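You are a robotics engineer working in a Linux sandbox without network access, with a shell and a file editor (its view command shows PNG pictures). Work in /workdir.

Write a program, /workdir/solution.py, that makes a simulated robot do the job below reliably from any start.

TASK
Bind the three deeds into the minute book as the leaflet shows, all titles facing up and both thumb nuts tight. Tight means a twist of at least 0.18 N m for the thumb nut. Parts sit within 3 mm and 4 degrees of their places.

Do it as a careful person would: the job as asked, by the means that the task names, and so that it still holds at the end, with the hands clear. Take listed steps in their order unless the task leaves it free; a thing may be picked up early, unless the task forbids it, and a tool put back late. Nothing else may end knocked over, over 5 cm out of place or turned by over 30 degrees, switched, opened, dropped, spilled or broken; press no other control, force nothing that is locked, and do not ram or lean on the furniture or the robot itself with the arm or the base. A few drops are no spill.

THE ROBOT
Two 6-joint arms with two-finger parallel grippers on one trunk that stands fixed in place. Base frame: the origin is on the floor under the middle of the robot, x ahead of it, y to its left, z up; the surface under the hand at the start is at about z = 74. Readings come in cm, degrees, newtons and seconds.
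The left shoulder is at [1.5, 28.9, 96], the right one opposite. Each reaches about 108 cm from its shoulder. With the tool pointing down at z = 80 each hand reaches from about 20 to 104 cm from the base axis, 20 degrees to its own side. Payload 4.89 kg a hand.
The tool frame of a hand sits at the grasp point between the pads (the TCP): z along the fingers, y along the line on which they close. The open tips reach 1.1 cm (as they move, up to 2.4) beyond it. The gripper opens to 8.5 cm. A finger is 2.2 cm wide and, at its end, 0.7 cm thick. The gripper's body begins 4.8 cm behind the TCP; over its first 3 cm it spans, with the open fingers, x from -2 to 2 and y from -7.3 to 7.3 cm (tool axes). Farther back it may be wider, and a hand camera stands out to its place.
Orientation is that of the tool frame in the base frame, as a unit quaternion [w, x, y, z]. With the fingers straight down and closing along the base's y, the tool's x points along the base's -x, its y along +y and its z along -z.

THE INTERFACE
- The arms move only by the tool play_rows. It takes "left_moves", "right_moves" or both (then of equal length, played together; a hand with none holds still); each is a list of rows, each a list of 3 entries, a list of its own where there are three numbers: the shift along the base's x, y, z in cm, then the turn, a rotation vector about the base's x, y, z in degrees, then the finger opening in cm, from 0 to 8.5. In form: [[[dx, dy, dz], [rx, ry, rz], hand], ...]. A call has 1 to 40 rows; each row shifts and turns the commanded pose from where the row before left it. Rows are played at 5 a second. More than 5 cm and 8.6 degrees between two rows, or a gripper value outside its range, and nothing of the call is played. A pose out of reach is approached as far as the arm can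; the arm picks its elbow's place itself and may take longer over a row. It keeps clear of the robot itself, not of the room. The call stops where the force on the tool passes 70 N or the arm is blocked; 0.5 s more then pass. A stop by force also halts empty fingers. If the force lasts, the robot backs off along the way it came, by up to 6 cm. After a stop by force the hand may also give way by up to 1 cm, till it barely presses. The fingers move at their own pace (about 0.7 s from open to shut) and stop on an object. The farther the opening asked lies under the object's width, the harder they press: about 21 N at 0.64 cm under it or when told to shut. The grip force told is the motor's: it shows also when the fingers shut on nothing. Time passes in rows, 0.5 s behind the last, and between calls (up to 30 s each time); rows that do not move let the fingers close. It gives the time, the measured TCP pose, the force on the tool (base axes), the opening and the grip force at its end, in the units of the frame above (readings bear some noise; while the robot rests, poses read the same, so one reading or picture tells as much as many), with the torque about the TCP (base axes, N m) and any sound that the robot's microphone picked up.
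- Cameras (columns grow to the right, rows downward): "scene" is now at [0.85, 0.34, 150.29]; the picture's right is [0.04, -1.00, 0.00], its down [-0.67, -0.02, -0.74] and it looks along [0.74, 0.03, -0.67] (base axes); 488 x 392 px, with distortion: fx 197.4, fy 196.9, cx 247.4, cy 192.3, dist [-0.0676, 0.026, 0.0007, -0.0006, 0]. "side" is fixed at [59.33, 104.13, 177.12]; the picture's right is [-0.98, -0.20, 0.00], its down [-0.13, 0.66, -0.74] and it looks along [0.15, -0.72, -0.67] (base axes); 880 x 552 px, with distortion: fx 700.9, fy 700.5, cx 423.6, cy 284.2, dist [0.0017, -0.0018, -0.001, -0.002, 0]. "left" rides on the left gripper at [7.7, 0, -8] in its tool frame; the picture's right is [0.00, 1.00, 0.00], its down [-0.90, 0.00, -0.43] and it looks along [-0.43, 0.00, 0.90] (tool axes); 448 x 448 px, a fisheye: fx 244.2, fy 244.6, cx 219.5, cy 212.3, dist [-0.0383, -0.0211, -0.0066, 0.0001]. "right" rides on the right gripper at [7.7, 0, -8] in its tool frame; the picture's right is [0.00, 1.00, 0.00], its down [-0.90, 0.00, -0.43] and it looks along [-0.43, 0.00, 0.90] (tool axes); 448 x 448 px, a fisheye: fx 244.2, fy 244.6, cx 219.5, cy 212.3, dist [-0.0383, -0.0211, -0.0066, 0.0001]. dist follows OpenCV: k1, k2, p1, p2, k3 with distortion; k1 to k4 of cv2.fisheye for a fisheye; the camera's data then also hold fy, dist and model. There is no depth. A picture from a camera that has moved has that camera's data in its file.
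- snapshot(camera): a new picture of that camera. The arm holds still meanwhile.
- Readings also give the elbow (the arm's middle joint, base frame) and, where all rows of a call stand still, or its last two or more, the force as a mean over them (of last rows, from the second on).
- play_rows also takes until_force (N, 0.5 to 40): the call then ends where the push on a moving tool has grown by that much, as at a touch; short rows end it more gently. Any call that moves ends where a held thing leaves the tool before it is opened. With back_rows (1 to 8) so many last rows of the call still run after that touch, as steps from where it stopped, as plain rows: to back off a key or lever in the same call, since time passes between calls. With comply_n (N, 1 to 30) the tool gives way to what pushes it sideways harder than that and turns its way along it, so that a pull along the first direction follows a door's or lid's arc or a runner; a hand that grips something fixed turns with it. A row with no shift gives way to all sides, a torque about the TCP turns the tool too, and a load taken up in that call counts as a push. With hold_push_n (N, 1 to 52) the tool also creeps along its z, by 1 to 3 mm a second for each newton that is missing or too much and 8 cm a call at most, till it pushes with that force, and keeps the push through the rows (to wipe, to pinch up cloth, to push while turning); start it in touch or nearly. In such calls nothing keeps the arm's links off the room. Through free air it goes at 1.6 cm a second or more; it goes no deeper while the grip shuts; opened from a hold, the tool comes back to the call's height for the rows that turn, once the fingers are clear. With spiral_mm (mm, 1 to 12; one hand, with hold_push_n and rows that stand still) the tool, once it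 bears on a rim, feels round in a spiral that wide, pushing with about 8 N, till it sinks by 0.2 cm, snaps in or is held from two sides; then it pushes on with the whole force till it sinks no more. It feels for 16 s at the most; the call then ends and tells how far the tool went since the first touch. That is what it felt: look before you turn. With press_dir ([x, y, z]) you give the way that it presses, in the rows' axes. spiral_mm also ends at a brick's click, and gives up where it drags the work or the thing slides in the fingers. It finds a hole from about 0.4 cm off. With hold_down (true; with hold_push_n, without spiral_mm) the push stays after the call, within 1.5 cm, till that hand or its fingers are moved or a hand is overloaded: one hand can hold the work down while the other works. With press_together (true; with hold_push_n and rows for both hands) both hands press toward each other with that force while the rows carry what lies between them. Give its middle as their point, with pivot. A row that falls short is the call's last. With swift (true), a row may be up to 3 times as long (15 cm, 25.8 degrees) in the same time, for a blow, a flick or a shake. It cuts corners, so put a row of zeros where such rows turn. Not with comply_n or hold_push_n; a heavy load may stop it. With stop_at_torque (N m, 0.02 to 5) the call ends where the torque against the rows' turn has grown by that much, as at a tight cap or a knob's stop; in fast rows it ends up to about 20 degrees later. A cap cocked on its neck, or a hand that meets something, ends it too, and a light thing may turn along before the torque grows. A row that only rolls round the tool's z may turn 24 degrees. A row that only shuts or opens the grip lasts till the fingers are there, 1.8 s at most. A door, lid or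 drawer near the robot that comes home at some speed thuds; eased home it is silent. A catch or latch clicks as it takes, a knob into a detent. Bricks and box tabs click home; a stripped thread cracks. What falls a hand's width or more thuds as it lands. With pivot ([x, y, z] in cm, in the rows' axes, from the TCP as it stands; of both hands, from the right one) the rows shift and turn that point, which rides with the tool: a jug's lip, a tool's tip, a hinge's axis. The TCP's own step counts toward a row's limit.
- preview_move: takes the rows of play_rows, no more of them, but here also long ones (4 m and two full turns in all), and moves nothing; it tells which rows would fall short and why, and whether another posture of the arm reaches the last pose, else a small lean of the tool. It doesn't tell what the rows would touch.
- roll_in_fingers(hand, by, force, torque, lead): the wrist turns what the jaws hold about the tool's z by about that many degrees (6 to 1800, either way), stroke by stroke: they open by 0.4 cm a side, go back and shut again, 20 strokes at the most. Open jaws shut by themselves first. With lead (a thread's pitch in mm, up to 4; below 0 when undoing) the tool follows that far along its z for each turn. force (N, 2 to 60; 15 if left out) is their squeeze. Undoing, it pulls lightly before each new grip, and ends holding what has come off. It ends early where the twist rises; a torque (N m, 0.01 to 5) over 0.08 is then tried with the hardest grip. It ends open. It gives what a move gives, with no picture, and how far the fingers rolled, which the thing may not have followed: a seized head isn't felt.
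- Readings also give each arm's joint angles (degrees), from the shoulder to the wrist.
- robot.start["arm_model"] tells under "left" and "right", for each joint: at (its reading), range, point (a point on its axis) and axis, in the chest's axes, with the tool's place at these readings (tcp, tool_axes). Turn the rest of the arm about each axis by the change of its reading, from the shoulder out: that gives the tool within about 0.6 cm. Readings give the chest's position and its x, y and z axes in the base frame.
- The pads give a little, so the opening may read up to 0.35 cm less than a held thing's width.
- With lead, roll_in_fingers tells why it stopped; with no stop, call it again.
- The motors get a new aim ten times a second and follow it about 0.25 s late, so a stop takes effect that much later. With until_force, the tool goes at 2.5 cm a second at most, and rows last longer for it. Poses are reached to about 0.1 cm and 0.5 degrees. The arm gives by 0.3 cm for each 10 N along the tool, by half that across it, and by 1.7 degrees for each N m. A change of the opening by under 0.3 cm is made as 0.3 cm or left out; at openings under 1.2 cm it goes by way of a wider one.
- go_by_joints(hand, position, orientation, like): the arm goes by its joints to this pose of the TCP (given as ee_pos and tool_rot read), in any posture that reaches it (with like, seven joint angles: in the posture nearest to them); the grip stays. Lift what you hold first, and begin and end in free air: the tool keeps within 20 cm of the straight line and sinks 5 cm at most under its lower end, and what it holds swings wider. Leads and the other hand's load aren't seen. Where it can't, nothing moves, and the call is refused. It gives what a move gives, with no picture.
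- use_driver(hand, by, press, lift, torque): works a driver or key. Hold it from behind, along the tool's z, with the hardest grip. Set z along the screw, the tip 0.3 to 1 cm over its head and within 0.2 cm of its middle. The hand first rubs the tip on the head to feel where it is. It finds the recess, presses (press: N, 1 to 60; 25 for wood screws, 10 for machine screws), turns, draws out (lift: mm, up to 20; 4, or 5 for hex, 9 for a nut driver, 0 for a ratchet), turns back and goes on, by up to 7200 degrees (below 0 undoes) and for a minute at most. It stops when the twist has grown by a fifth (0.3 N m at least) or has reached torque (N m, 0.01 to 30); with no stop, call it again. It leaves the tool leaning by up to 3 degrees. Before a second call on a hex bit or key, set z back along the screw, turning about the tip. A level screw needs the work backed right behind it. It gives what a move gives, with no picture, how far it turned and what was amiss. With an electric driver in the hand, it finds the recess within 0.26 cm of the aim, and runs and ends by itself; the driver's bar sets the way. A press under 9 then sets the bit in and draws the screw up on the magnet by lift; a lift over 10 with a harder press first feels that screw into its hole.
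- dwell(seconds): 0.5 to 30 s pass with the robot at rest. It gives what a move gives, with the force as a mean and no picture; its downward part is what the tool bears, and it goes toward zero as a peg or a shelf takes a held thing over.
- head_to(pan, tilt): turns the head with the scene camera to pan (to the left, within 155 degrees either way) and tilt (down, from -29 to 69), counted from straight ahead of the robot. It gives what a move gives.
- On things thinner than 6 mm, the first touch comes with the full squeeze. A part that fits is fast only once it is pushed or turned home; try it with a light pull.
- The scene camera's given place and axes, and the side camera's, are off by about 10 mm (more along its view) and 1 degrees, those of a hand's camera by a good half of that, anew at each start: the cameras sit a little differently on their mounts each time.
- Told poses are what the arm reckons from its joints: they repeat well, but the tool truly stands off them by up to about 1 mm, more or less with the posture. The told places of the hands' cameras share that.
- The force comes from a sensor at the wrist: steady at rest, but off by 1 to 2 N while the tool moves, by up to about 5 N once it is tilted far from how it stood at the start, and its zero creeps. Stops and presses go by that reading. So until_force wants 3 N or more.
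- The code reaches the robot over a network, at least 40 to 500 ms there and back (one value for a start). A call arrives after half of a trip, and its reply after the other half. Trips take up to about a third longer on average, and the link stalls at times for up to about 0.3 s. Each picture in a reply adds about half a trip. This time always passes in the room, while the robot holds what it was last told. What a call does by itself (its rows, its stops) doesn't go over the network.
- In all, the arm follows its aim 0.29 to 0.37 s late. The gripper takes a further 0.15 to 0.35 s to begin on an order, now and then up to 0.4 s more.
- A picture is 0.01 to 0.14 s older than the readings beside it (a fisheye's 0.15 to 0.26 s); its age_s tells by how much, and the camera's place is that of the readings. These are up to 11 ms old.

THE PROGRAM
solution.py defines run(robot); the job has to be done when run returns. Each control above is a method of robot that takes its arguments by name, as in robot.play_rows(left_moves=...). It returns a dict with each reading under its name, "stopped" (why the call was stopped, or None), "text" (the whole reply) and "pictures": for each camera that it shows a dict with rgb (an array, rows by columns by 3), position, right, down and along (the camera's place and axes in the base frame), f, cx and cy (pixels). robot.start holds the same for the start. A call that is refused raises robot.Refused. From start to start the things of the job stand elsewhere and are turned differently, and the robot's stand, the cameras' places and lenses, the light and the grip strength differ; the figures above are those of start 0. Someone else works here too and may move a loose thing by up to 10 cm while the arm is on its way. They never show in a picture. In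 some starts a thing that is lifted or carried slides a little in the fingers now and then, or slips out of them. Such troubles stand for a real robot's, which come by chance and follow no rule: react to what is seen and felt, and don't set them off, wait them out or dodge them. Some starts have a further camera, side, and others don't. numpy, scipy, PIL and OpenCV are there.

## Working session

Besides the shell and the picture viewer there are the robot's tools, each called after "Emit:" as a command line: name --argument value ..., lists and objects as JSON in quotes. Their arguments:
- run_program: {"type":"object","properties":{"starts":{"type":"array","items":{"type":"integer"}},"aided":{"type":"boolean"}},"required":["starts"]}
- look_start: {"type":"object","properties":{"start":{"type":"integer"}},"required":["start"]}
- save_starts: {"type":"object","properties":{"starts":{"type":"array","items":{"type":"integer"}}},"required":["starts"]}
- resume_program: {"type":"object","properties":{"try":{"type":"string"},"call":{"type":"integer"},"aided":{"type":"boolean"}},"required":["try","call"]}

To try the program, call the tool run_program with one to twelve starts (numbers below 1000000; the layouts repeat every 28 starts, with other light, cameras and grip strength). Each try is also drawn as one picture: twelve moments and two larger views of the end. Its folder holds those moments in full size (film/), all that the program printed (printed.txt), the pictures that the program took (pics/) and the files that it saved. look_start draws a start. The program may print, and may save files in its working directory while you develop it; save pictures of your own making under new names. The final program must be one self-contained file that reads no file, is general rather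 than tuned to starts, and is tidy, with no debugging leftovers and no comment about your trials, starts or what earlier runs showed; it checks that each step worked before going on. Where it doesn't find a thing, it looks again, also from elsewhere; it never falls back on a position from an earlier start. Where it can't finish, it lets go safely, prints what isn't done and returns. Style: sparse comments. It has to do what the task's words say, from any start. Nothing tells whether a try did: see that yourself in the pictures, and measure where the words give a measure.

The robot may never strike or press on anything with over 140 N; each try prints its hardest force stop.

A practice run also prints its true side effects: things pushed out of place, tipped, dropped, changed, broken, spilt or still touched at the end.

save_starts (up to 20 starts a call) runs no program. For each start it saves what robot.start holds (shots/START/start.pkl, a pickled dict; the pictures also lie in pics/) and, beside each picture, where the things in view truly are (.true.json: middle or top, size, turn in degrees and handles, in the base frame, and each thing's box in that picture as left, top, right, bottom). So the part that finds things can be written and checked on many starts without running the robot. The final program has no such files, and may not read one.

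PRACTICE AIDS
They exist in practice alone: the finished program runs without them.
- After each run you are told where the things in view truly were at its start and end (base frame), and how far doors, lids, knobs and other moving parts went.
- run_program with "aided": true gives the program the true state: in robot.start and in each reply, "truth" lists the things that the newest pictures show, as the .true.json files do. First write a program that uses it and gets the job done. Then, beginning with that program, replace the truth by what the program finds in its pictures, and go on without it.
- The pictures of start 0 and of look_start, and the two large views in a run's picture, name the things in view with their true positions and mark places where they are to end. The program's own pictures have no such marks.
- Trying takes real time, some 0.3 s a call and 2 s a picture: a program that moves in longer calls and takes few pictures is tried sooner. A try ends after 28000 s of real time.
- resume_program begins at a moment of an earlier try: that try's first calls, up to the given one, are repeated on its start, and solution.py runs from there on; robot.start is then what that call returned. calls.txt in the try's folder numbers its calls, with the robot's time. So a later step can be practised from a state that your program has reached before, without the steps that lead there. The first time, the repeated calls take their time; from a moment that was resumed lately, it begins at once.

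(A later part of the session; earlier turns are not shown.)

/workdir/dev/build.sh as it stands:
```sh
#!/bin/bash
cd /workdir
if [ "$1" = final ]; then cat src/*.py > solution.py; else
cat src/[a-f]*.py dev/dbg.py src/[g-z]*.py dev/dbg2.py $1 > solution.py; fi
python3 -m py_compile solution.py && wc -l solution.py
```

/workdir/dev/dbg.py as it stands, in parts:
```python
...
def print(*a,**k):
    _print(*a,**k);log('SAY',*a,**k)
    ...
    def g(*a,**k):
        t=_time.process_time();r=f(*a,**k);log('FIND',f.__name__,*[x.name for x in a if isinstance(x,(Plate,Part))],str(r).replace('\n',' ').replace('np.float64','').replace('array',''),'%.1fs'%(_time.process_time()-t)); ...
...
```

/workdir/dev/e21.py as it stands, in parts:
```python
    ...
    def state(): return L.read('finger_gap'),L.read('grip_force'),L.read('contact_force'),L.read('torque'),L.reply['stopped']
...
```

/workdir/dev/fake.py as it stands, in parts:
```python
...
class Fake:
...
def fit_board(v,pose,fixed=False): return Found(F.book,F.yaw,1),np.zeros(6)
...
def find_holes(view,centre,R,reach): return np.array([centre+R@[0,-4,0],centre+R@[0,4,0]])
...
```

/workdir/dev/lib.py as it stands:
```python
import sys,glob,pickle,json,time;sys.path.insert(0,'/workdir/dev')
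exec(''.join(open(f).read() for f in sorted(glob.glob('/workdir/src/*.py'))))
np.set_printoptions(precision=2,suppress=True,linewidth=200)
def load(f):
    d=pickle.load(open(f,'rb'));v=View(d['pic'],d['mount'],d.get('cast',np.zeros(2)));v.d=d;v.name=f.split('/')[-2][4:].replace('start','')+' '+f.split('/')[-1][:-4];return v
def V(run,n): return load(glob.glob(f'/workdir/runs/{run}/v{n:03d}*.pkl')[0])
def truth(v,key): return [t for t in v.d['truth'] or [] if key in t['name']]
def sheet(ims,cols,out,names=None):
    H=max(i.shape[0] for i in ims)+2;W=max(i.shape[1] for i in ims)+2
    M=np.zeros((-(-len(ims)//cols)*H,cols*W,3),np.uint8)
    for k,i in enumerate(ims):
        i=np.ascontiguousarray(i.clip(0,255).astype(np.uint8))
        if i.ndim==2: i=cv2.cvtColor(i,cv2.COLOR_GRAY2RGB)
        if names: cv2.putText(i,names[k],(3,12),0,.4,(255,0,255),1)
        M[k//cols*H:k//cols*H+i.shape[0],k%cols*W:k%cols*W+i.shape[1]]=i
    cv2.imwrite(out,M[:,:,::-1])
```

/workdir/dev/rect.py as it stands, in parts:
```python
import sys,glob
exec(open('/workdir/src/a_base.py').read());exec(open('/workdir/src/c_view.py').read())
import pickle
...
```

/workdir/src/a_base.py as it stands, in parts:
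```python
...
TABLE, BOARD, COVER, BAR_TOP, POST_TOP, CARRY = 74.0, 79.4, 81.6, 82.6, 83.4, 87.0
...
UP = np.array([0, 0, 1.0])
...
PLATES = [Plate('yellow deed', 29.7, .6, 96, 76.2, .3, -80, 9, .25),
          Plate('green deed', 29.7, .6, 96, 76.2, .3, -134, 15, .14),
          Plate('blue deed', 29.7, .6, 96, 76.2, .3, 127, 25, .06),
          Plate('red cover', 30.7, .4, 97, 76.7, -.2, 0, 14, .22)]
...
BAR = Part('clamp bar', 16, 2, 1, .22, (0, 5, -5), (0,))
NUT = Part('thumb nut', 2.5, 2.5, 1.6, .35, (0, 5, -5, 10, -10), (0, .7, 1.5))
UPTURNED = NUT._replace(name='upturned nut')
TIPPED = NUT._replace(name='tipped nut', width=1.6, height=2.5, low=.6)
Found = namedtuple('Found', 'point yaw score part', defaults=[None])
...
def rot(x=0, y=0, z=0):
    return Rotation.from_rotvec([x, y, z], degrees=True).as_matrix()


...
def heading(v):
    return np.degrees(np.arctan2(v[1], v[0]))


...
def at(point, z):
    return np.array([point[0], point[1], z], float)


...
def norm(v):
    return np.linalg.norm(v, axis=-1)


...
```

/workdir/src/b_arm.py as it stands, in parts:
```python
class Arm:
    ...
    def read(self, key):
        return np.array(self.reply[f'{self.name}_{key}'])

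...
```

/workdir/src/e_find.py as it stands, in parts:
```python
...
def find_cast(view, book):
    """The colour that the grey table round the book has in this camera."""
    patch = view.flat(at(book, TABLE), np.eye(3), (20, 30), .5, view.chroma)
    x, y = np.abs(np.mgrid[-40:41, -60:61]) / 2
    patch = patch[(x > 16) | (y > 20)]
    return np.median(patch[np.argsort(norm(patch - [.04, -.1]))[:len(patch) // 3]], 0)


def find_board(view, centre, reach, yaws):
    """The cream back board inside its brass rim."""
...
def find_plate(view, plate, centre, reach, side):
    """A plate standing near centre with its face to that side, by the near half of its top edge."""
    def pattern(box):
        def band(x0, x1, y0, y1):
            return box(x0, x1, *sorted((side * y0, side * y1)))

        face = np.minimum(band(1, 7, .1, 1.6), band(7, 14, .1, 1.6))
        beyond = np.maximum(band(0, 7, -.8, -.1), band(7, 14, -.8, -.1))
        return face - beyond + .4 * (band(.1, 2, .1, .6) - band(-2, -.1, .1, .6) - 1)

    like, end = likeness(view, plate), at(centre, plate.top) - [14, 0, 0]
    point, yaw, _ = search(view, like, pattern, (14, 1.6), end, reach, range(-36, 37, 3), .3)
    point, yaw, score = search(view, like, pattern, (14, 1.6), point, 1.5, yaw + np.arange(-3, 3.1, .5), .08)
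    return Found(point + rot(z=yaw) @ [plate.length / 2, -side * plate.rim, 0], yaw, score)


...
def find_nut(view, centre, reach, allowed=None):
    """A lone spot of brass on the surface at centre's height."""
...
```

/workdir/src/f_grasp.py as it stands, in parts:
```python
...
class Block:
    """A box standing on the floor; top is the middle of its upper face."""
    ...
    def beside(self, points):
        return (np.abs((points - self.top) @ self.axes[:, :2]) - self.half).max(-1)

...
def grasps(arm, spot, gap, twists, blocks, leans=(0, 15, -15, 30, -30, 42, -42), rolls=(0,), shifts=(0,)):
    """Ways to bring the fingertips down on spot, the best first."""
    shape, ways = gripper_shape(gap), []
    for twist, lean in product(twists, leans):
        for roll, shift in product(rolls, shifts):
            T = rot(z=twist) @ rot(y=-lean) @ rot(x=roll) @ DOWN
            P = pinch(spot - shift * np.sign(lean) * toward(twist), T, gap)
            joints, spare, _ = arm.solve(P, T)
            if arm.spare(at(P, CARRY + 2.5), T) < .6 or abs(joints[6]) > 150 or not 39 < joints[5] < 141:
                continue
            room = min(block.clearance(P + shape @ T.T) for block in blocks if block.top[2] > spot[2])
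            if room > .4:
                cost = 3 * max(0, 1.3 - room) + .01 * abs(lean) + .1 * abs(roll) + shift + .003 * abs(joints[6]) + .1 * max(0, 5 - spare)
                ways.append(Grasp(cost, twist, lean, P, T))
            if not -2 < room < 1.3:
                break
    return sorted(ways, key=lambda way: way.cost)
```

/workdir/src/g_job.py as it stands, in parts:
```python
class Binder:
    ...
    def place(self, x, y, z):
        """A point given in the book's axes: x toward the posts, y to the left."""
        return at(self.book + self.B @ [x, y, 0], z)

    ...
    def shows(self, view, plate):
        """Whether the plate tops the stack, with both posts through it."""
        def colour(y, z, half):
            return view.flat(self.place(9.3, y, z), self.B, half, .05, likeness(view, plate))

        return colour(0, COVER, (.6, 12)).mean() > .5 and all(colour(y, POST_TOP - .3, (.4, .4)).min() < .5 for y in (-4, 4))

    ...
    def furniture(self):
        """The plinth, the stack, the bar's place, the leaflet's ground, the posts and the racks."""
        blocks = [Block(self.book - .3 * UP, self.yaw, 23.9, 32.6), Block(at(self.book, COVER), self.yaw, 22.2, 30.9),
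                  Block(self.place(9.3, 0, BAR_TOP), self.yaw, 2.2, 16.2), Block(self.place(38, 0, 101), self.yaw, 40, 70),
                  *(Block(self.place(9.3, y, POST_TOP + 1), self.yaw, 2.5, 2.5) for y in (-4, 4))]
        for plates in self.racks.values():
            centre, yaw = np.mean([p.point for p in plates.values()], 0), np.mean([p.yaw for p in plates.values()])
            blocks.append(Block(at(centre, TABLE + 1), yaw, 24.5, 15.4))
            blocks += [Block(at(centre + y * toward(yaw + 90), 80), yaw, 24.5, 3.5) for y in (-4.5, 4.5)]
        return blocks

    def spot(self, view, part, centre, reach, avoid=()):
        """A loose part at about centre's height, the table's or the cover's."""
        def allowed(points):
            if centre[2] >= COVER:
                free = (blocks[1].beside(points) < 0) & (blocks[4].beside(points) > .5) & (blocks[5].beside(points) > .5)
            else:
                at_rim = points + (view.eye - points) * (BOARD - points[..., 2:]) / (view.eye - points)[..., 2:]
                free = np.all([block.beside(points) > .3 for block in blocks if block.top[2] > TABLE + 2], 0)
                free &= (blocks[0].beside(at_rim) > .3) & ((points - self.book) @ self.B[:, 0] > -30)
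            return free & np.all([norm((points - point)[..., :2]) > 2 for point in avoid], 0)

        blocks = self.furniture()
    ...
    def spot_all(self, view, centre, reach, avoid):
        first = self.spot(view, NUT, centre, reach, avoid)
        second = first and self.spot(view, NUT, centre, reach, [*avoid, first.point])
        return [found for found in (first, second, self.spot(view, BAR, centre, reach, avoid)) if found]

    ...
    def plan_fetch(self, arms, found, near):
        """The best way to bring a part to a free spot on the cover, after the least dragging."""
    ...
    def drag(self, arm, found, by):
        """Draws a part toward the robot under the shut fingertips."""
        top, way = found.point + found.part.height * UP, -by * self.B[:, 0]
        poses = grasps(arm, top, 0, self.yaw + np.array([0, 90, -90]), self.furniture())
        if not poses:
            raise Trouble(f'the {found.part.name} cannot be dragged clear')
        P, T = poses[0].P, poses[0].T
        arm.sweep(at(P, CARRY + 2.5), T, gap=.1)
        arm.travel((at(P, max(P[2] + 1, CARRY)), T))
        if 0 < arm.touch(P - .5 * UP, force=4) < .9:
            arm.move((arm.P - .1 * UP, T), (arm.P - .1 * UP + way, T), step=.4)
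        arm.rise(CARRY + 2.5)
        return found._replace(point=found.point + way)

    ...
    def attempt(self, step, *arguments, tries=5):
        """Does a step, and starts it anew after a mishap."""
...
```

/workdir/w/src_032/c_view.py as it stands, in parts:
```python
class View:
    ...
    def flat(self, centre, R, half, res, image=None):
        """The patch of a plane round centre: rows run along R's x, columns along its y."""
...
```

```bash
cd /workdir && cat > dev/t26.py <<'E'
exec(open('/workdir/dev/lib.py').read())
from multiprocessing import Pool
def one(run):
    d=pickle.load(open(run+'/state.pkl','rb'));job=Binder.__new__(Binder);job.__dict__.update(d['job'])
    job.racks={k:{n:Found(*p) for n,p in v.items()} for k,v in d['racks'].items()}
    out=[]
    for f in sorted(glob.glob(run+'/v*.pkl')):
        v=load(f);c=truth(v,'red')
        if not c or c[0]['centre'][2]>82 or v.eye[2]<108: continue
        e=(v.eye-job.book)@job.B
        cover=abs(v.eye[2]-112)<2.5 and abs(e[0]+9)<4 and abs(e[1])<4
        centre=at(job.book,COVER) if cover else job.place(max(round(e[0]),-8),e[1],TABLE);reach=16 if cover else 32
        got=[]
        for k in range(3):
            r=job.spot(v,NUT,centre,reach,[g.point for g in got])
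            if not r: break
            got.append(r)
        T=[np.array(t['centre']) for t in truth(v,'thumb')]
        exp=[t for t in T if (80<t[2]<83.2 if cover else t[2]<78) and abs(t-centre)[:2].max()<reach]
        fp=[g for g in got if not any(norm((g.point-t)[:2])<2 for t in T)]
        miss=[t for t in exp if not any(norm((g.point-t)[:2])<2 for g in got)]
        tp=[(g.score,min(norm((g.point-t)[:2]) for t in T)) for g in got if not any(g is x for x in fp)]
        post=[]
        if cover:
            for y in(-4,4):
                p=job.place(9.3,y,83);on=any(norm(t-p)<1.5 for t in T);r=find_nut(v,p,.6)
                post.append((on,r.score if r else 0))
        out.append((v.name,cover,tp,[((g.point-job.book)@job.B,g.score,v.flat(g.point+UP,np.eye(3),(5,5),.08)) for g in fp],[((t-job.book)@job.B,v.flat(t,np.eye(3),(5,5),.08)) for t in miss],post))
    return out
R=sum(Pool(2).map(one,[r for p in sys.argv[1:] for r in sorted(glob.glob('/workdir/runs/'+p))]),[])
for cover in(0,1):
    tp=np.array([x for r in R if r[1]==cover for x in r[2]]);print('cover',cover,'views',sum(r[1]==cover for r in R),'tp',len(tp),'score',np.quantile(tp[:,0],[0,.05,.5]),'err',np.quantile(tp[:,1],[.5,.95,1]))
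ims,names=[],[]
for r in R:
    for p,s,im in r[3]: print('FP',r[0],r[1],p,s);ims.append(im);names.append('FP'+r[0])
    for p,im in r[4]: print('MISS',r[0],r[1],p);ims.append(im);names.append('M'+r[0])
P=[x for r in R for x in r[5]];print('post on',sorted(round(float(s),2) for o,s in P if o),'off',sorted(round(float(s),2) for o,s in P if not o)[-5:])
if ims: sheet(ims,8,'/workdir/w/m4.png',names)
E
time python3 dev/t26.py '032*' '033*'
```

```text
cover 0 views 130 tp 73 score [0.5  0.67 0.95] err [0.18 0.51 0.8 ]
cover 1 views 123 tp 139 score [0.8  0.83 1.  ] err [0.2  0.42 0.59]
FP 125 v053 False [15.49 -9.62 -5.4 ] 0.7398022
FP 125 v056 False [15.28 -9.44 -5.4 ] 0.63568056
FP 125 v057 False [15.55 -0.33 -5.4 ] 0.778812
MISS 125 v059 False [ -4.33 -23.8   -3.2 ]
FP 125 v063 False [15.65 -9.8  -5.4 ] 0.6742357
FP 125 v064 False [15.66 -0.25 -5.4 ] 0.7549244
MISS 125 v066 False [ -4.33 -23.8   -3.2 ]
FP 125 v070 False [15.03 -9.27 -5.4 ] 0.63931894
FP 125 v071 False [15.55 -0.2  -5.4 ] 0.7531068
MISS 125 v073 False [ -4.33 -23.8   -3.2 ]
MISS 130 v037 False [ 23.63 -26.51  -4.2 ]
MISS 130 v039 False [ 23.63 -26.51  -4.2 ]
FP 130 v054 False [ 15.33 -10.07  -5.4 ] 0.75412565
FP 130 v055 False [15.98  0.19 -5.4 ] 0.8888893
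MISS 130 v055 False [ 23.63 -26.51  -4.2 ]
MISS 130 v057 False [ 23.63 -26.51  -4.2 ]
FP 130 v061 False [ 15.33 -10.08  -5.4 ] 0.7104727
FP 130 v062 False [16.15  0.29 -5.4 ] 0.85670435
MISS 130 v062 False [ 23.63 -26.51  -4.2 ]
MISS 130 v064 False [ 23.63 -26.51  -4.2 ]
FP 130 v068 False [ 15.33 -10.11  -5.4 ] 0.81238306
FP 130 v069 False [16.16  0.43 -5.4 ] 0.8220629
MISS 130 v069 False [ 23.63 -26.51  -4.2 ]
MISS 130 v071 False [ 23.63 -26.51  -4.2 ]
FP 130 v075 False [15.22 -9.89 -5.4 ] 0.74658704
FP 130 v076 False [16.02  0.26 -5.4 ] 0.80707955
MISS 130 v076 False [ 23.63 -26.51  -4.2 ]
MISS 130 v078 False [ 23.63 -26.51  -4.2 ]
FP 10 v033 True [  0.7  -15.85  -0.3 ] 0.7474035
FP 10 v036 True [  0.7  -15.77  -0.3 ] 0.75186384
FP 10 v038 True [  0.7  -15.85  -0.3 ] 0.75175333
FP 10 v040 True [  0.66 -15.81  -0.3 ] 0.765349
FP 10 v042 True [  0.66 -15.81  -0.3 ] 0.7384242
FP 10 v044 True [  0.78 -15.86  -0.3 ] 0.73598605
post on [0.87, 1.0, 1.0, 1.0, 1.0, 1.0, 1.0, 1.0, 1.0, 1.0, 1.0, 1.0, 1.0, 1.0, 1.0, 1.0, 1.0, 1.0, 1.0, 1.0, 1.0, 1.0, 1.0, 1.0, 1.0, 1.0, 1.0, 1.0, 1.0, 1.0, 1.0, 1.0, 1.0, 1.0, 1.0, 1.0, 1.0, 1.0] off [0.0, 0.0, 0.0, 0.0, 0.0]
real	0m43.883s
user	1m18.204s
sys	0m3.607s
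```

View /workdir/w/m4.png

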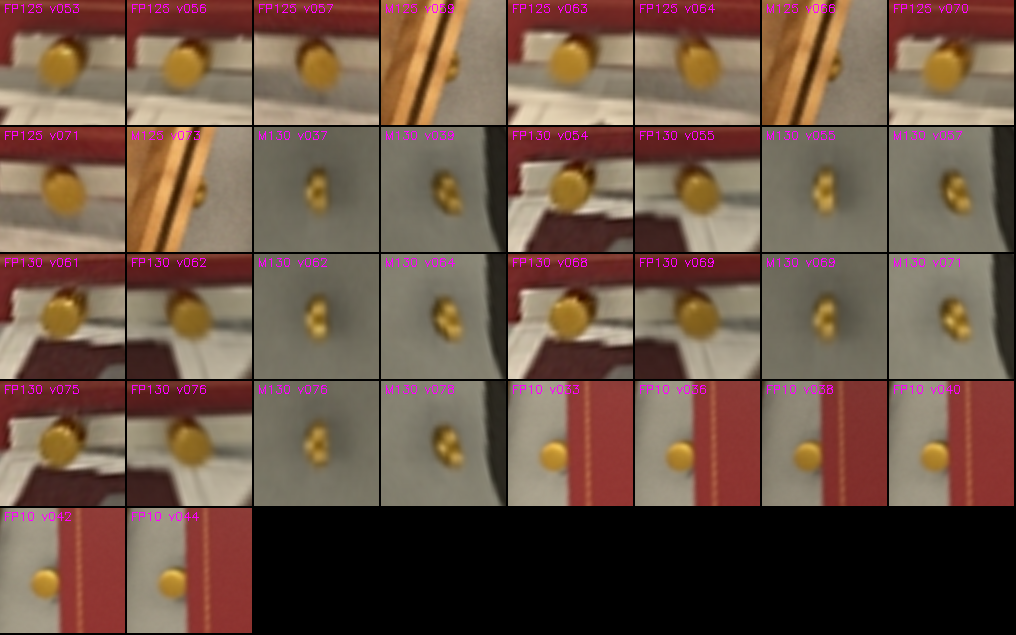

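```bash
cd /workdir && python3 - <<'E'
s=open('src/g_job.py').read()
old=s[s.index('        """The plinth, the stack, the bar\'s place'):s.index('        for plates in self.racks.values():')]
new='''        """The stack, the plinth, the bar's place, the posts, the leaflet's ground and the racks."""
        blocks = [Block(at(self.book, COVER), self.yaw, 22.2, 30.9), Block(self.book - .3 * UP, self.yaw, 23.9, 32.6),
                  Block(self.place(9.3, 0, BAR_TOP), self.yaw, 2.2, 16.2),
                  *(Block(self.place(9.3, y, POST_TOP + 1), self.yaw, 2.5, 2.5) for y in (-4, 4)),
                  Block(self.place(38, 0, 101), self.yaw, 40, 70)]
'''
s=s.replace(old,new)
old=s[s.index('            if centre[2] >= COVER:'):s.index('            return free & np.all')]
new='''            if centre[2] >= COVER:
                free = [blocks[0].beside(points) < -.9, *(post.beside(points) > .5 for post in blocks[3:5])]
            else:
                sight = (view.eye - points) / (view.eye - points)[..., 2:]
                free = [block.beside(points + sight * (block.top - points)[..., 2:]) > .3 for block in blocks[:5]]
                free += [block.beside(points) > .3 for block in blocks if block.top[2] > TABLE + 2]
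                free += [(points - self.book) @ self.B[:, 0] > -30]
'''
s=s.replace(old,new)
s=s.replace("return free & np.all([norm((points - point)[..., :2]) > 2 for point in avoid], 0)","return np.all(free + [norm((points - point)[..., :2]) > 2 for point in avoid], 0)")
open('src/g_job.py','w').write(s)
E
python3 dev/t26.py '032*' '033*' '025*' | cut -c1-200; grep -n "t=53[0-9]\|t=54[0-9]" runs/032_start125/log.txt | cut -c1-220; grep -n " 53[0-9]\.\| 54[0-9]\." runs/032_start125/calls.txt | cut -c1-150
```

```text
357:  t=530 l [79.88 12.36 87.01] dP [ 0.02 -0.07  0.01] dR [ 0.1  0.1 -0.1] F [-0.4, 0.9, 1.4] M [-0.15, 0.05, -0.08] g 3.49 0.1
358:  t=532 l [79.85 12.37 84.45] dP [-0.01 -0.06 -0.01] dR [-0.   0.2 -0.1] F [-0.2, 1.3, 1.5] M [-0.16, 0.07, -0.11] g 3.49 0.0
359:  t=533 l [79.85 12.37 84.46] dP [-0.01 -0.06  0.  ] dR [-0.   0.2 -0.1] F [0.0, 1.1, 1.4] M [-0.17, 0.08, -0.12] g 2.48 40.0
360:  t=534 l [79.85 12.38 89.53] dP [0. 0. 0.] dR [0. 0. 0.] F [-0.3, 0.7, 0.8] M [-0.11, 0.0, -0.09] g 0.0 32.5 NOTOK q [ 16  40   0  89 162 102  17] stopped in row 2 (left hand): the held thing left the tool; the comm
362:  t=536 l [79.85 12.38 89.5 ] dP [ 0.    0.   -0.03] dR [0. 0. 0.] F [-0.5, 0.9, 1.1] M [-0.12, 0.0, -0.09] g 0.0 32.0
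363:  t=537 l [79.85 12.38 89.51] dP [ 0.    0.   -0.02] dR [0. 0. 0.] F [-0.1, 0.8, 0.8] M [-0.12, 0.02, -0.09] g 1.2 0.1
364:  t=539 l [ 79.86  12.41 104.06] dP [0.01 0.03 0.06] dR [-0.   0.1 -0. ] F [-0.3, 1.5, 0.5] M [-0.19, -0.01, -0.14] g 1.2 0.0
365:  t=542 l [ 54.95  49.95 111.99] dP [-0.05 -0.05 -0.01] dR [-0.1 -0.2 -0. ] F [1.4, 1.1, 0.6] M [-0.15, 0.17, -0.02] g 1.2 0.0
366:STEP screw -4 t=542
367:  t=546 l [ 81.93  23.67 105.21] dP [-0.05  0.14 -0.01] dR [0.1 0.  0.3] F [0.0, 0.5, 0.7] M [-0.09, 0.03, -0.01] g 8.53 0.0
370:STEP start_nut -14.963394326311882 t=546
371:  t=548 l [ 81.95  23.56 105.22] dP [-0.03  0.03 -0.  ] dR [0.1 0.  0.3] F [0.4, 1.0, 0.3] M [-0.14, 0.05, -0.01] g 8.53 0.0
268:268 531.6 s play_rows
269:269 533.1 s play_rows
270:270 534.4 s play_rows
271:271 535.5 s play_rows
272:272 537.0 s play_rows
273:273 538.8 s play_rows
274:274 542.1 s play_rows
275:275 545.9 s play_rows
276:276 546.0 s snapshot
277:277 547.9 s play_rows
278:278 548.0 s snapshotmultiprocessing.pool.RemoteTraceback: 
"""
Traceback (most recent call last):
  File "/workdir/dev/t26.py", line 4, in one
    d=pickle.load(open(run+'/state.pkl','rb'));job=Binder.__new__(Binder);job.__dict__.update(d['job'])
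                  ~~~~^^^^^^^^^^^^^^^^^^^^^^^
FileNotFoundError: [Errno 2] No such file or directory: '/workdir/runs/025_start27/state.pkl'
"""

The above exception was the direct cause of the following exception:

Traceback (most recent call last):
  File "/workdir/dev/t26.py", line 30, in <module>
    R=sum(Pool(2).map(one,[r for p in sys.argv[1:] for r in sorted(glob.glob('/workdir/runs/'+p))]),[])
          ~~~~~~~~~~~^^^^^^^^^^^^^^^^^^^^^^^^^^^^^^^^^^^^^^^^^^^^^^^^^^^^^^^^^^^^^^^^^^^^^^^^^^^^^^
FileNotFoundError: [Errno 2] No such file or directory: '/workdir/runs/025_start27/state.pkl'
```

```bash
cd /workdir && python3 dev/t26.py '032*' '033*' | cut -c1-200 | grep -v "MISS 130"; cat > dev/e27.py <<'E'


def restore(robot,run):
    d=_pk.load(open(f'/workdir/runs/{run}/state.pkl','rb'));job=Binder(robot);job.__dict__.update(d['job'])
    job.racks={k:{n:Found(*p) for n,p in v.items()} for k,v in d['racks'].items()}
    for a,(m,c) in zip(job.arms,d['cal']):
        a.mount,a.cast=m,c;g=float(a.read('finger_gap'));a.gap=0 if a.read('grip_force')>5 else min(8.5,round(g,1))
    return job

def run(robot):
    job=restore(robot,'032_start125');job.barred=True
    for step in ((job.screw,-4),(job.screw,4),(job.withdraw,)):
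        job.attempt(*step,tries=3)
E
dev/build.sh dev/e27.py
```

```text
cover 0 views 130 tp 73 score [0.5  0.67 0.95] err [0.18 0.51 0.8 ]
cover 1 views 123 tp 139 score [0.8  0.83 1.  ] err [0.2  0.42 0.59]
MISS 125 v059 False [ -4.33 -23.8   -3.2 ]
MISS 125 v066 False [ -4.33 -23.8   -3.2 ]
MISS 125 v073 False [ -4.33 -23.8   -3.2 ]
post on [0.87, 1.0, 1.0, 1.0, 1.0, 1.0, 1.0, 1.0, 1.0, 1.0, 1.0, 1.0, 1.0, 1.0, 1.0, 1.0, 1.0, 1.0, 1.0, 1.0, 1.0, 1.0, 1.0, 1.0, 1.0, 1.0, 1.0, 1.0, 1.0, 1.0, 1.0, 1.0, 1.0, 1.0, 1.0, 1.0, 1.0, 1.0] 
1206 solution.py
```

Emit:
resume_program --try "032_start125" --call 274 --aided true

```text
start 125: the program crashed; ended at 546 s after 2 calls; force stops 0; side effects: none; picture: runs/034_start125/film.png
truly, at the start (base frame, cm): yellow punched deed middle [79.2, -12.7, 85.5], turned -16.0 degrees; green punched deed middle [80.2, 53.7, 85.5], turned 161.0 degrees; blue punched deed middle [81.6, -4.0, 85.5], turned -16.0 degrees; red book cover middle [83.2, 62.2, 86.0], turned 161.0 degrees; clamp bar middle [66.5, 24.4, 74.5], turned -87.0 degrees; thumb nut middle [73.7, 43.8, 74.8], turned 101.0 degrees; thumb nut middle [63.3, 9.5, 74.8], turned 43.0 degrees; deed holder middle [80.4, -8.4, 77.0], turned -106.0 degrees; back board middle [82.2, 23.6, 81.2], turned -92.0 degrees
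truly, at the end (base frame, cm): yellow punched deed middle [82.2, 23.6, 79.7], turned -92.0 degrees; green punched deed middle [82.3, 23.6, 80.3], turned -92.0 degrees; blue punched deed middle [82.3, 23.7, 80.9], turned -92.0 degrees; red book cover middle [82.3, 23.5, 81.4], turned -92.0 degrees; clamp bar middle [91.4, 23.2, 82.1], turned -92.0 degrees; thumb nut middle [74.7, 12.8, 82.4], turned -5.0 degrees; thumb nut middle [77.0, -0.1, 76.2], turned -34.0 degrees; back board middle [82.2, 23.6, 81.2], turned -92.0 degrees; leaflet middle [110.4, 17.2, 87.3], turned -97.0 degrees; deed holder middle [80.4, -8.3, 77.0], turned -106.0 degrees
Traceback (most recent call last):
  File "solution.py", line 1206, in run
    job.attempt(*step,tries=3)
    ~~~~~~~~~~~^^^^^^^^^^^^^^^
  File "solution.py", line 1142, in attempt
    return step(*arguments)
  File "solution.py", line 1174, in g
    r=f(s,*a,**k)
  File "solution.py", line 1120, in screw
    if find_nut(self.scan_cover(), at(post, 83), .6):
                ~~~~~~~~~~~~~~~^^
  File "solution.py", line 864, in scan_cover
    self.ready = self.spot_all(view, at(self.book, COVER), 16, [])
                 ~~~~~~~~~~~~~^^^^^^^^^^^^^^^^^^^^^^^^^^^^^^^^^^^^
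  File "solution.py", line 854, in spot_all
    return [found for found in (first, second, self.spot(view, BAR, centre, reach, avoid)) if found]
                                               ~~~~~~~~~^^^^^^^^^^^^^^^^^^^^^^^^^^^^^^^^^
  File "solution.py", line 845, in spot
    found = (find_bar if part is BAR else find_nut)(view, centre, reach, allowed)
  File "solution.py", line 609, in g
    t=_time.process_time();r=f(*a,**k);log('FIND',f.__name__,*[x.name for x in a if isinstance(x,(Plate,Part))],str(r).replace('\n',' ').replace('np.float64','').replace('array',''),'%.1fs'%(_time.process_time()-t));return r
                             ~^^^^^^^^
  File "solution.py", line 509, in find_bar
    point, yaw, score = search(view, image, pattern, (7.5, 1), centre + UP, reach, range(0, 180, 3), .2, allowed)
    ^^^^^^^^^^^^^^^^^
ValueError: too many values to unpack (expected 3)
```

```bash
cd /workdir && sed -i 's/point, yaw, _ = search/point, yaw, *_ = search/; s/point, yaw, score = search/point, yaw, score, _ = search/' src/e_find.py && grep -n "= search\|Found(" src/*.py | cut -c1-170; cat > dev/smoke.py <<'E'
exec(open('/workdir/dev/lib.py').read())
run='032_start125'
d=pickle.load(open(f'/workdir/runs/{run}/state.pkl','rb'));job=Binder.__new__(Binder);job.__dict__.update(d['job'])
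job.racks={k:{n:Found(*p) for n,p in v.items()} for k,v in d['racks'].items()}
b=find_board(V(run,0),[84,18],30,range(-30,31,2));print(b)
print(fit_board([V(run,k) for k in(1,2,3,4)],b),find_cast(V(run,0),b.point))
print(find_plate(V(run,9),PLATES[0],job.place(0,-36,0),22,1))
print(job.spot_all(V(run,37),job.place(-8,20,TABLE),32,[]))
print(job.spot_all(V(run,40),at(job.book,COVER),16,[]))
print(find_holes(V(run,43),job.place(9.3,0,84.8),job.B,2.2))
print(job.shows(V(run,31),PLATES[3]))
E
python3 dev/smoke.py && dev/build.sh dev/e27.py
```

```text
src/c_view.py:89:    return Found(at(x, BOARD), x[2], np.sum(np.abs(fit.fun[:-10]) < .6) / (104 * len(views))), x[3:9]
src/e_find.py:20:    best = Found(centre, 0, -np.inf)
src/e_find.py:33:            best = Found(point, yaw, score)
src/e_find.py:71:    point, yaw, *_ = search(view, like, pattern, (14, 1.6), end, reach, range(-36, 37, 3), .3)
src/e_find.py:72:    point, yaw, score, _ = search(view, like, pattern, (14, 1.6), point, 1.5, yaw + np.arange(-3, 3.1, .5), .08)
src/e_find.py:73:    return Found(point + rot(z=yaw) @ [plate.length / 2, -side * plate.rim, 0], yaw, score)
src/e_find.py:113:    return Found(at(point, centre[2]), yaw, score, part)
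src/e_find.py:128:    point, yaw, score, _ = search(view, image, pattern, (7.5, 1), centre + UP, reach, range(0, 180, 3), .2, allowed)
src/e_find.py:131:    point, yaw, score, _ = search(view, image, pattern, (7.5, 1), point, .5, yaw + np.arange(-3, 3.1, .5), .05)
src/e_find.py:132:    return Found(at(point, centre[2]), yaw, score, BAR) if score > .13 else None
src/g_job.py:40:            board = fitted if arm is self.left else Found(*((a + b) / 2 for a, b in zip(board[:3], fitted)))
Found(point=array([82.25, 23.25, 79.4 ]), yaw=0, score=np.float64(0.7538949488314972), part=None)
(Found(point=array([82.24, 23.52, 79.4 ]), yaw=np.float64(-1.7496175823627567), score=np.float64(0.9206730769230769), part=None), array([ 0.02,  0.04, -0.35, -0.02, -0.06,  0.64])) [ 0.06 -0.14]
Found(point=array([ 78.9 , -13.06,  96.  ]), yaw=np.float64(-16.0), score=np.float64(0.8887356319646246), part=None)
[Found(point=array([66.37, 24.17, 74.  ]), yaw=np.float64(94.0), score=np.float64(0.6134316800790117), part=Part(name='clamp bar', length=16, width=2, height=1, low=0.22, rolls=(0, 5, -5), shifts=(0,)))]
[Found(point=array([80.18, 12.33, 81.6 ]), yaw=0, score=np.float32(1.0), part=Part(name='thumb nut', length=2.5, width=2.5, height=1.6, low=0.35, rolls=(0, 5, -5, 10, -10), shifts=(0, 0.7, 1.5))), Found(point=array([74.62, 12.61, 81.6 ]), yaw=0, score=np.float32(0.9971834), part=Part(name='thumb nut', length=2.5, width=2.5, height=1.6, low=0.35, rolls=(0, 5, -5, 10, -10), shifts=(0, 0.7, 1.5))), Found(point=array([78.09, 23.79, 81.6 ]), yaw=np.float64(88.0), score=np.float64(1.3191211863361603), part=Part(name='clamp bar', length=16, width=2, height=1, low=0.22, rolls=(0, 5, -5), shifts=(0,)))]
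[[91.42 19.05 84.8 ]
 [91.78 27.32 84.8 ]]
True
1206 solution.py
```

Emit:
resume_program --try "032_start125" --call 274 --aided true

```text
start 125: the program crashed; ended at 819 s after 105 calls; force stops 0; side effects: none; picture: runs/035_start125/film.png
truly, at the start (base frame, cm): yellow punched deed middle [79.2, -12.7, 85.5], turned -16.0 degrees; green punched deed middle [80.2, 53.7, 85.5], turned 161.0 degrees; blue punched deed middle [81.6, -4.0, 85.5], turned -16.0 degrees; red book cover middle [83.2, 62.2, 86.0], turned 161.0 degrees; clamp bar middle [66.5, 24.4, 74.5], turned -87.0 degrees; thumb nut middle [73.7, 43.8, 74.8], turned 101.0 degrees; thumb nut middle [63.3, 9.5, 74.8], turned 43.0 degrees; deed holder middle [80.4, -8.4, 77.0], turned -106.0 degrees; back board middle [82.2, 23.6, 81.2], turned -92.0 degrees
truly, at the end (base frame, cm): yellow punched deed middle [82.2, 23.6, 79.7], turned -92.0 degrees; green punched deed middle [82.2, 23.6, 80.3], turned -92.0 degrees; blue punched deed middle [82.2, 23.6, 80.9], turned -92.0 degrees; red book cover middle [82.3, 23.5, 81.4], turned -92.0 degrees; clamp bar middle [91.4, 23.2, 82.1], turned -92.0 degrees; thumb nut middle [91.2, 19.2, 83.4], turned -20.0 degrees; thumb nut middle [77.0, -0.1, 76.2], turned -34.0 degrees
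the tipped nut cannot be dragged clear; trying again
the tipped nut cannot be dragged clear; trying again
the tipped nut cannot be dragged clear; no more tries
Traceback (most recent call last):
  File "solution.py", line 1206, in run
    job.attempt(*step,tries=3)
    ~~~~~~~~~~~^^^^^^^^^^^^^^^
  File "solution.py", line 1149, in attempt
    raise Trouble
<run_path>.Trouble
```

```bash
cd /workdir && sed -n '/STEP screw 4/,$p' runs/035_start125/log.txt | cut -c1-190 | sed 's/|.*//' | head -40; cat > /tmp/t.py <<'E'
exec(open('/workdir/dev/lib.py').read())
run='035_start125'
fs=sorted(glob.glob(f'/workdir/runs/{run}/v*.pkl'))
sheet([load(f).rgb for f in fs[5:9]],2,'/workdir/w/m4.png')
E
python3 /tmp/t.py
```

```text
STEP screw 4 t=684
  t=687 l [ 81.95  23.59 105.23] dP [-0.03  0.06  0.01] dR [ 0.3 -0.   0.4] F [1.4, 0.5, 0.7] M [-0.06, 0.21, -0.01] g 8.53 0.1
LOOK v003 left 
FIND find_nut None 0.0s
FIND find_bar None 0.6s
FIND find_nut None 0.0s
STEP start_nut -9.814364814834374 t=687
STEP staged thumb nut 10.185635185165626 t=687
  t=689 l [ 81.95  23.6  105.24] dP [-0.03  0.07  0.02] dR [ 0.3 -0.   0.4] F [0.9, 0.4, 0.8] M [-0.07, 0.16, -0.01] g 8.53 0.0
LOOK v004 left 
FIND find_nut None 0.0s
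FIND find_bar None 0.6s
  t=692 l [ 73.97  43.88 114.35] dP [ 0.01  0.05 -0.01] dR [ 0.2 -0.1  0.7] F [0.7, 1.3, 0.6] M [-0.2, 0.08, -0.02] g 8.53 0.1
LOOK v005 left 
FIND find_nut None 0.2s
  t=694 l [ 54.96  50.03 111.98] dP [-0.04  0.03 -0.02] dR [ 0.5 -0.   0.6] F [0.8, 0.0, 0.3] M [0.02, 0.12, 0.01] g 8.53 0.1
  t=698 r [ 71.82   3.27 114.53] dP [-0.04  0.03  0.05] dR [-0.  -0.2  0. ] F [0.0, -1.1, 0.9] M [0.15, 0.03, 0.03] g 8.48 0.1
LOOK v006 right 
FIND find_nut Found(point=([77.35, -0.53, 74.  ]), yaw=170, score=np.float32(0.6542893), part=tipped nut) 0.3s
FIND find_nut None 0.0s
FIND find_bar None 0.8s
STEP fetch tipped nut t=698
  t=715 r [ 54.93 -50.05 112.03] dP [-0.07 -0.05  0.03] dR [ 0.3 -0.2  0.1] F [0.4, 0.4, 0.4] M [-0.05, 0.1, 0.0] g 8.48 0.0
  t=719 l [83.04 -1.5  89.93] dP [-0.03  0.   -0.07] dR [0.4 0.1 0.7] F [0.7, 0.8, 0.7] M [-0.13, 0.11, 0.0] g 2.65 0.0
LOOK v007 left 
FIND find_nut Found(point=([76.91, -0.41, 75.  ]), yaw=170, score=np.float32(0.74759156), part=tipped nut) 0.1s
STEP drag left tipped nut 9.5 t=719
SAY the tipped nut cannot be dragged clear; trying again
  t=723 l [ 80.54  -0.01 103.93] dP [ 0.08  0.02 -0.07] dR [0.2 0.  0.7] F [0.9, 0.9, 0.1] M [-0.15, 0.14, 0.0] g 2.65 0.1
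  t=727 l [ 54.94  50.   111.96] dP [-0.06  0.   -0.04] dR [ 0.3 -0.2  0.3] F [0.3, 1.1, 0.6] M [-0.15, 0.03, 0.0] g 2.65 0.0
STEP screw 4 t=727
  t=731 l [ 81.92  23.62 105.29] dP [-0.06  0.09  0.07] dR [ 0.3 -0.   0.6] F [0.2, 0.8, 0.5] M [-0.12, 0.02, -0.02] g 8.53 0.2
LOOK v008 left 
FIND find_nut None 0.0s
FIND find_bar None 0.6s
FIND find_nut None 0.0s
STEP start_nut -9.814364814834374 t=731
STEP staged thumb nut 10.185635185165626 t=731
  t=734 l [ 81.94  23.51 105.19] dP [-0.04 -0.02 -0.03] dR [ 0.3 -0.   0.6] F [-0.2, 0.6, 0.2] M [-0.09, -0.02, 0.0] g 8.53 0.1
LOOK v009 left 
```

View /workdir/w/m4.png

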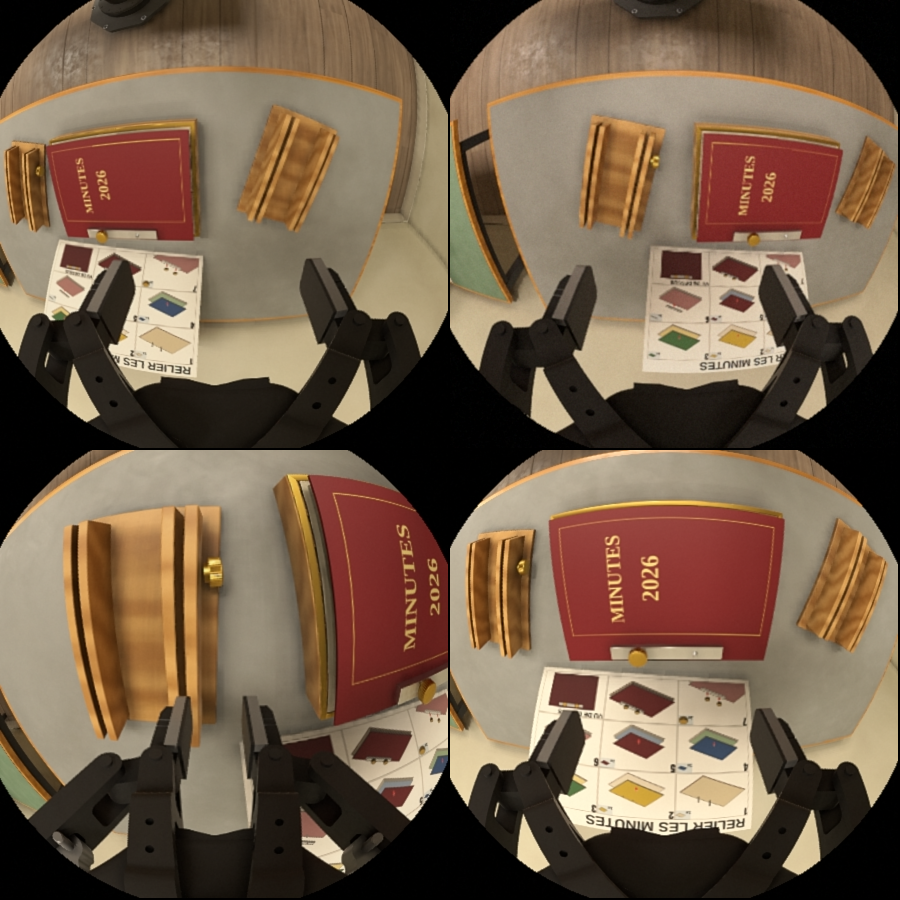

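```bash
cd /workdir && python3 - <<'E'
s=open('src/a_base.py').read()
s=s.replace("(0, 5, -5, 10, -10), (0, .7, 1.5))","(0, 5, -5, 10, -10), (0, .7, 1.4, 1.9))").replace("width=1.6, height=2.5, low=.6)","width=1.6, height=2.5)")
open('src/a_base.py','w').write(s)
s=open('src/g_job.py').read()
s=s.replace("self.yaw + np.array([0, 90, -90]), self.furniture())","self.yaw + np.array([0, 90, -90]), self.furniture(), shifts=found.part.shifts)")
open('src/g_job.py','w').write(s)
E
cat > dev/t28.py <<'E'
import sys
sys.argv=['x','0','0']
exec(open('/workdir/dev/fake.py').read().split("V=len(sys.argv)")[0]);V=False
from multiprocessing import Pool
def one(n):
    g=np.random.default_rng(n);L=n%28
    F=Fake(L);j=Binder(F);j.book,j.yaw,j.B=F.book,F.yaw,rot(z=F.yaw)
    for p in PLATES:
        c,y,_=F.obj[p.name];j.racks.setdefault('l' if ((c-F.book)@j.B)[1]>0 else 'r',{})[p.name]=Found(c,y,1)
    B=j.furniture();kind=n%6
    name,b,ground=[('plinth',B[1],74),('plinth',B[1],74),('base',B[6+3*g.integers(2)],74),('base',B[6+3*g.integers(2)],74),('wall',B[g.choice([7,8,10,11])],75),('bar',B[2],COVER)][kind]
    part,flat=[(NUT,0),(TIPPED,0),(TIPPED,1)][g.integers(3)]
    ax=0 if name=='bar' else 1 if name=='wall' else g.integers(2);sg=-1 if ax==0 else g.choice([-1,1])
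    d=np.zeros(3);d[ax]=sg*(b.half[ax]-.1+(.8 if flat else 1.25));d[1-ax]=g.uniform(-1,1)*b.half[1-ax]
    p=at(b.top+b.axes@d,ground);yaw=heading(b.axes[:,ax])+90*flat+g.uniform(-8,8)
    j.barred=name=='bar';f=Found(p,yaw,1,part);t=time.process_time()
    try:
        pl=j.plan_fetch(j.arms,f,[])
        mid=pl.start.P+pl.start.T@[0,0,2.3];c=(p+part.height/2*UP-j.B[:,0]*pl.drag-mid)@pl.start.T
        r='drag %.1f lean %d cost %.1f centre in pad x %.1f z %.1f'%(pl.drag,pl.start.lean,pl.start.cost,c[0],c[2])
        if pl.drag: r+=' dragposes %d'%len(grasps(pl.arm,p+part.height*UP,0,j.yaw+np.array([0,90,-90]),j.furniture(),shifts=part.shifts))
    except Trouble as e: r=str(e)
    return '%s %s flat%d %s: %s  %.0fs'%(name,part.name,flat,((p-j.book)@j.B)[:2],r,time.process_time()-t)
for r in sorted(Pool(2).map(one,range(48))): print(r)
E
time python3 dev/t28.py
```

```text
bar thumb nut flat0 [7.1 0.9]: drag 0.0 lean 15 cost 2.8 centre in pad x -1.2 z 0.1  2s
bar tipped nut flat0 [ 7.1 -6. ]: drag 0.0 lean 42 cost 3.0 centre in pad x -0.9 z 0.6  0s
bar tipped nut flat0 [7.  1.6]: drag 0.0 lean 42 cost 3.2 centre in pad x -0.9 z 0.6  0s
bar tipped nut flat0 [7. 7.]: drag 0.0 lean 42 cost 3.2 centre in pad x -0.9 z 0.6  0s
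bar tipped nut flat0 [7.1 0.3]: drag 0.0 lean 42 cost 2.8 centre in pad x -0.9 z 0.6  0s
bar tipped nut flat1 [ 7.5 -0.6]: drag 0.0 lean 42 cost 4.1 centre in pad x -0.9 z 0.5  0s
bar tipped nut flat1 [ 7.5 -6.1]: drag 0.0 lean 42 cost 3.8 centre in pad x -0.9 z 0.5  0s
bar tipped nut flat1 [7.5 0.2]: drag 0.0 lean 42 cost 4.2 centre in pad x -0.9 z 0.5  0s
base thumb nut flat0 [ -8.6 -28.6]: drag 0.0 lean 42 cost 2.8 centre in pad x -0.6 z 0.9  2s
base thumb nut flat0 [ -9.2 -28.8]: drag 0.0 lean 42 cost 2.7 centre in pad x -0.6 z 0.9  3s
base thumb nut flat0 [-11.4  28.9]: drag 0.0 lean 15 cost 2.5 centre in pad x -1.2 z 0.1  2s
base thumb nut flat0 [-4.  41.5]: drag 0.0 lean 15 cost 2.3 centre in pad x -1.2 z 0.1  2s
base thumb nut flat0 [-6.5 18. ]: drag 9.0 lean 30 cost 1.7 centre in pad x -0.4 z 0.3 dragposes 0  12s
base thumb nut flat0 [-8.2 35.6]: drag 0.0 lean 15 cost 2.2 centre in pad x -1.2 z 0.1  2s
base thumb nut flat0 [12.8 21.2]: drag 0.0 lean -15 cost 6.4 centre in pad x 1.1 z 0.3  1s
base tipped nut flat0 [ -8.2 -24. ]: drag 0.0 lean -15 cost 2.6 centre in pad x 1.3 z -0.3  0s
base tipped nut flat0 [ 2.1 27. ]: drag 0.0 lean -15 cost 2.6 centre in pad x 1.3 z -0.3  0s
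base tipped nut flat0 [ 6.2 40.7]: drag 0.0 lean 15 cost 2.5 centre in pad x -1.3 z -0.3  0s
base tipped nut flat0 [-11.9  28.2]: drag 0.0 lean 15 cost 2.4 centre in pad x -1.3 z -0.3  0s
base tipped nut flat0 [-18.1 -21.7]: drag 0.0 lean 15 cost 2.5 centre in pad x -1.3 z -0.3  0s
base tipped nut flat0 [-3.2 23.7]: drag 6.0 lean 0 cost 2.6 centre in pad x 0.0 z -0.9 dragposes 30  2s
base tipped nut flat0 [-5.9 28.8]: drag 0.0 lean 42 cost 2.3 centre in pad x -0.9 z 0.6  0s
base tipped nut flat1 [-12.4  30.9]: drag 0.0 lean 42 cost 3.4 centre in pad x -0.6 z 0.2  0s
base tipped nut flat1 [-17.4  30.3]: drag 0.0 lean 42 cost 3.2 centre in pad x -0.9 z 0.5  0s
plinth thumb nut flat0 [  8.1 -17.4]: drag 0.0 lean 15 cost 2.7 centre in pad x -1.2 z 0.1  1s
plinth thumb nut flat0 [-0.7 17.5]: drag 0.0 lean -15 cost 2.6 centre in pad x 1.2 z 0.1  1s
plinth thumb nut flat0 [-13.1  -4.3]: drag 0.0 lean 42 cost 2.8 centre in pad x -0.6 z 0.9  1s
plinth thumb nut flat0 [-13.1 -15.8]: drag 0.0 lean 42 cost 1.5 centre in pad x 0.3 z 0.1  2s
plinth tipped nut flat0 [ -3.  -17.5]: drag 0.0 lean 15 cost 3.2 centre in pad x -1.3 z -0.3  0s
plinth tipped nut flat0 [ 0.2 17.4]: drag 0.0 lean 15 cost 2.9 centre in pad x -1.3 z -0.2  0s
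plinth tipped nut flat0 [-13.1   3. ]: drag 0.0 lean 42 cost 2.4 centre in pad x -0.9 z 0.6  0s
plinth tipped nut flat0 [-13.1   6.4]: drag 0.0 lean 42 cost 2.6 centre in pad x -0.9 z 0.6  0s
plinth tipped nut flat0 [-13.1   6.6]: drag 0.0 lean 15 cost 2.5 centre in pad x -1.3 z -0.3  0s
plinth tipped nut flat0 [-13.1  -3.1]: drag 0.0 lean 15 cost 2.5 centre in pad x -1.3 z -0.3  0s
plinth tipped nut flat1 [-10. -17.]: drag 0.0 lean -15 cost 4.7 centre in pad x 1.3 z -0.4  0s
plinth tipped nut flat1 [-12.6 -10.5]: drag 0.0 lean 42 cost 3.7 centre in pad x -0.9 z 0.5  0s
plinth tipped nut flat1 [-12.7  -7.8]: drag 0.0 lean 42 cost 4.2 centre in pad x -0.9 z 0.5  0s
plinth tipped nut flat1 [-12.7  14.6]: drag 0.0 lean 15 cost 3.2 centre in pad x -1.3 z -0.4  0s
plinth tipped nut flat1 [-12.7 -14.3]: drag 0.0 lean 42 cost 3.7 centre in pad x -0.9 z 0.5  0s
plinth tipped nut flat1 [-6.6 17. ]: drag 0.0 lean -15 cost 4.1 centre in pad x 1.3 z -0.4  0s
wall thumb nut flat0 [  1.5 -37.2]: drag 12.0 lean 42 cost 2.9 centre in pad x 0.3 z 0.1 dragposes 0  16s
wall thumb nut flat0 [ -3.6 -24.4]: drag 0.0 lean -15 cost 3.2 centre in pad x 1.2 z 0.1  2s
wall thumb nut flat0 [ 5.6 30.9]: drag 0.0 lean 15 cost 5.2 centre in pad x -0.7 z 0.1  1s
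wall tipped nut flat0 [ 0.3 39.7]: drag 0.0 lean 15 cost 3.5 centre in pad x -1.3 z -0.2  0s
wall tipped nut flat0 [-4.7 39.4]: drag 0.0 lean 15 cost 2.6 centre in pad x -1.3 z -0.3  0s
wall tipped nut flat1 [  1.2 -40.7]: drag 0.0 lean 42 cost 3.6 centre in pad x -0.9 z 0.5  0s
wall tipped nut flat1 [-11.7 -35.4]: drag 0.0 lean 15 cost 4.9 centre in pad x -1.3 z -0.4  0s
wall tipped nut flat1 [-16.9 -37.2]: drag 0.0 lean 42 cost 4.0 centre in pad x -0.9 z 0.5  0s
real	0m37.309s
user	1m0.077s
sys	0m0.146s
```

```bash
cd /workdir && sed -i 's/ + .1 \* abs(roll) + shift + / + .1 * abs(roll) + 1.5 * shift ** 2 + /' src/f_grasp.py && grep -n "shift \*\* 2" src/f_grasp.py && dev/build.sh dev/e27.py
```

```text
53:                cost = 3 * max(0, 1.3 - room) + .01 * abs(lean) + .1 * abs(roll) + 1.5 * shift ** 2 + .003 * abs(joints[6]) + .1 * max(0, 5 - spare)
1206 solution.py
```

Emit:
resume_program --try "032_start125" --call 274 --aided true

```text
start 125: the program ran to its end; ended at 896 s after 156 calls; force stops 0; side effects: none; picture: runs/036_start125/film.png
truly, at the start (base frame, cm): yellow punched deed middle [79.2, -12.7, 85.5], turned -16.0 degrees; green punched deed middle [80.2, 53.7, 85.5], turned 161.0 degrees; blue punched deed middle [81.6, -4.0, 85.5], turned -16.0 degrees; red book cover middle [83.2, 62.2, 86.0], turned 161.0 degrees; clamp bar middle [66.5, 24.4, 74.5], turned -87.0 degrees; thumb nut middle [73.7, 43.8, 74.8], turned 101.0 degrees; thumb nut middle [63.3, 9.5, 74.8], turned 43.0 degrees; deed holder middle [80.4, -8.4, 77.0], turned -106.0 degrees; back board middle [82.2, 23.6, 81.2], turned -92.0 degrees
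truly, at the end (base frame, cm): yellow punched deed middle [82.1, 23.6, 79.7], turned -92.0 degrees; green punched deed middle [82.2, 23.6, 80.3], turned -92.0 degrees; blue punched deed middle [82.2, 23.6, 80.9], turned -92.0 degrees; red book cover middle [82.2, 23.6, 81.4], turned -92.0 degrees; clamp bar middle [91.3, 23.3, 82.1], turned -92.0 degrees; thumb nut middle [91.2, 19.3, 83.4], turned -23.0 degrees; thumb nut middle [91.5, 27.3, 83.4], turned 53.0 degrees
```

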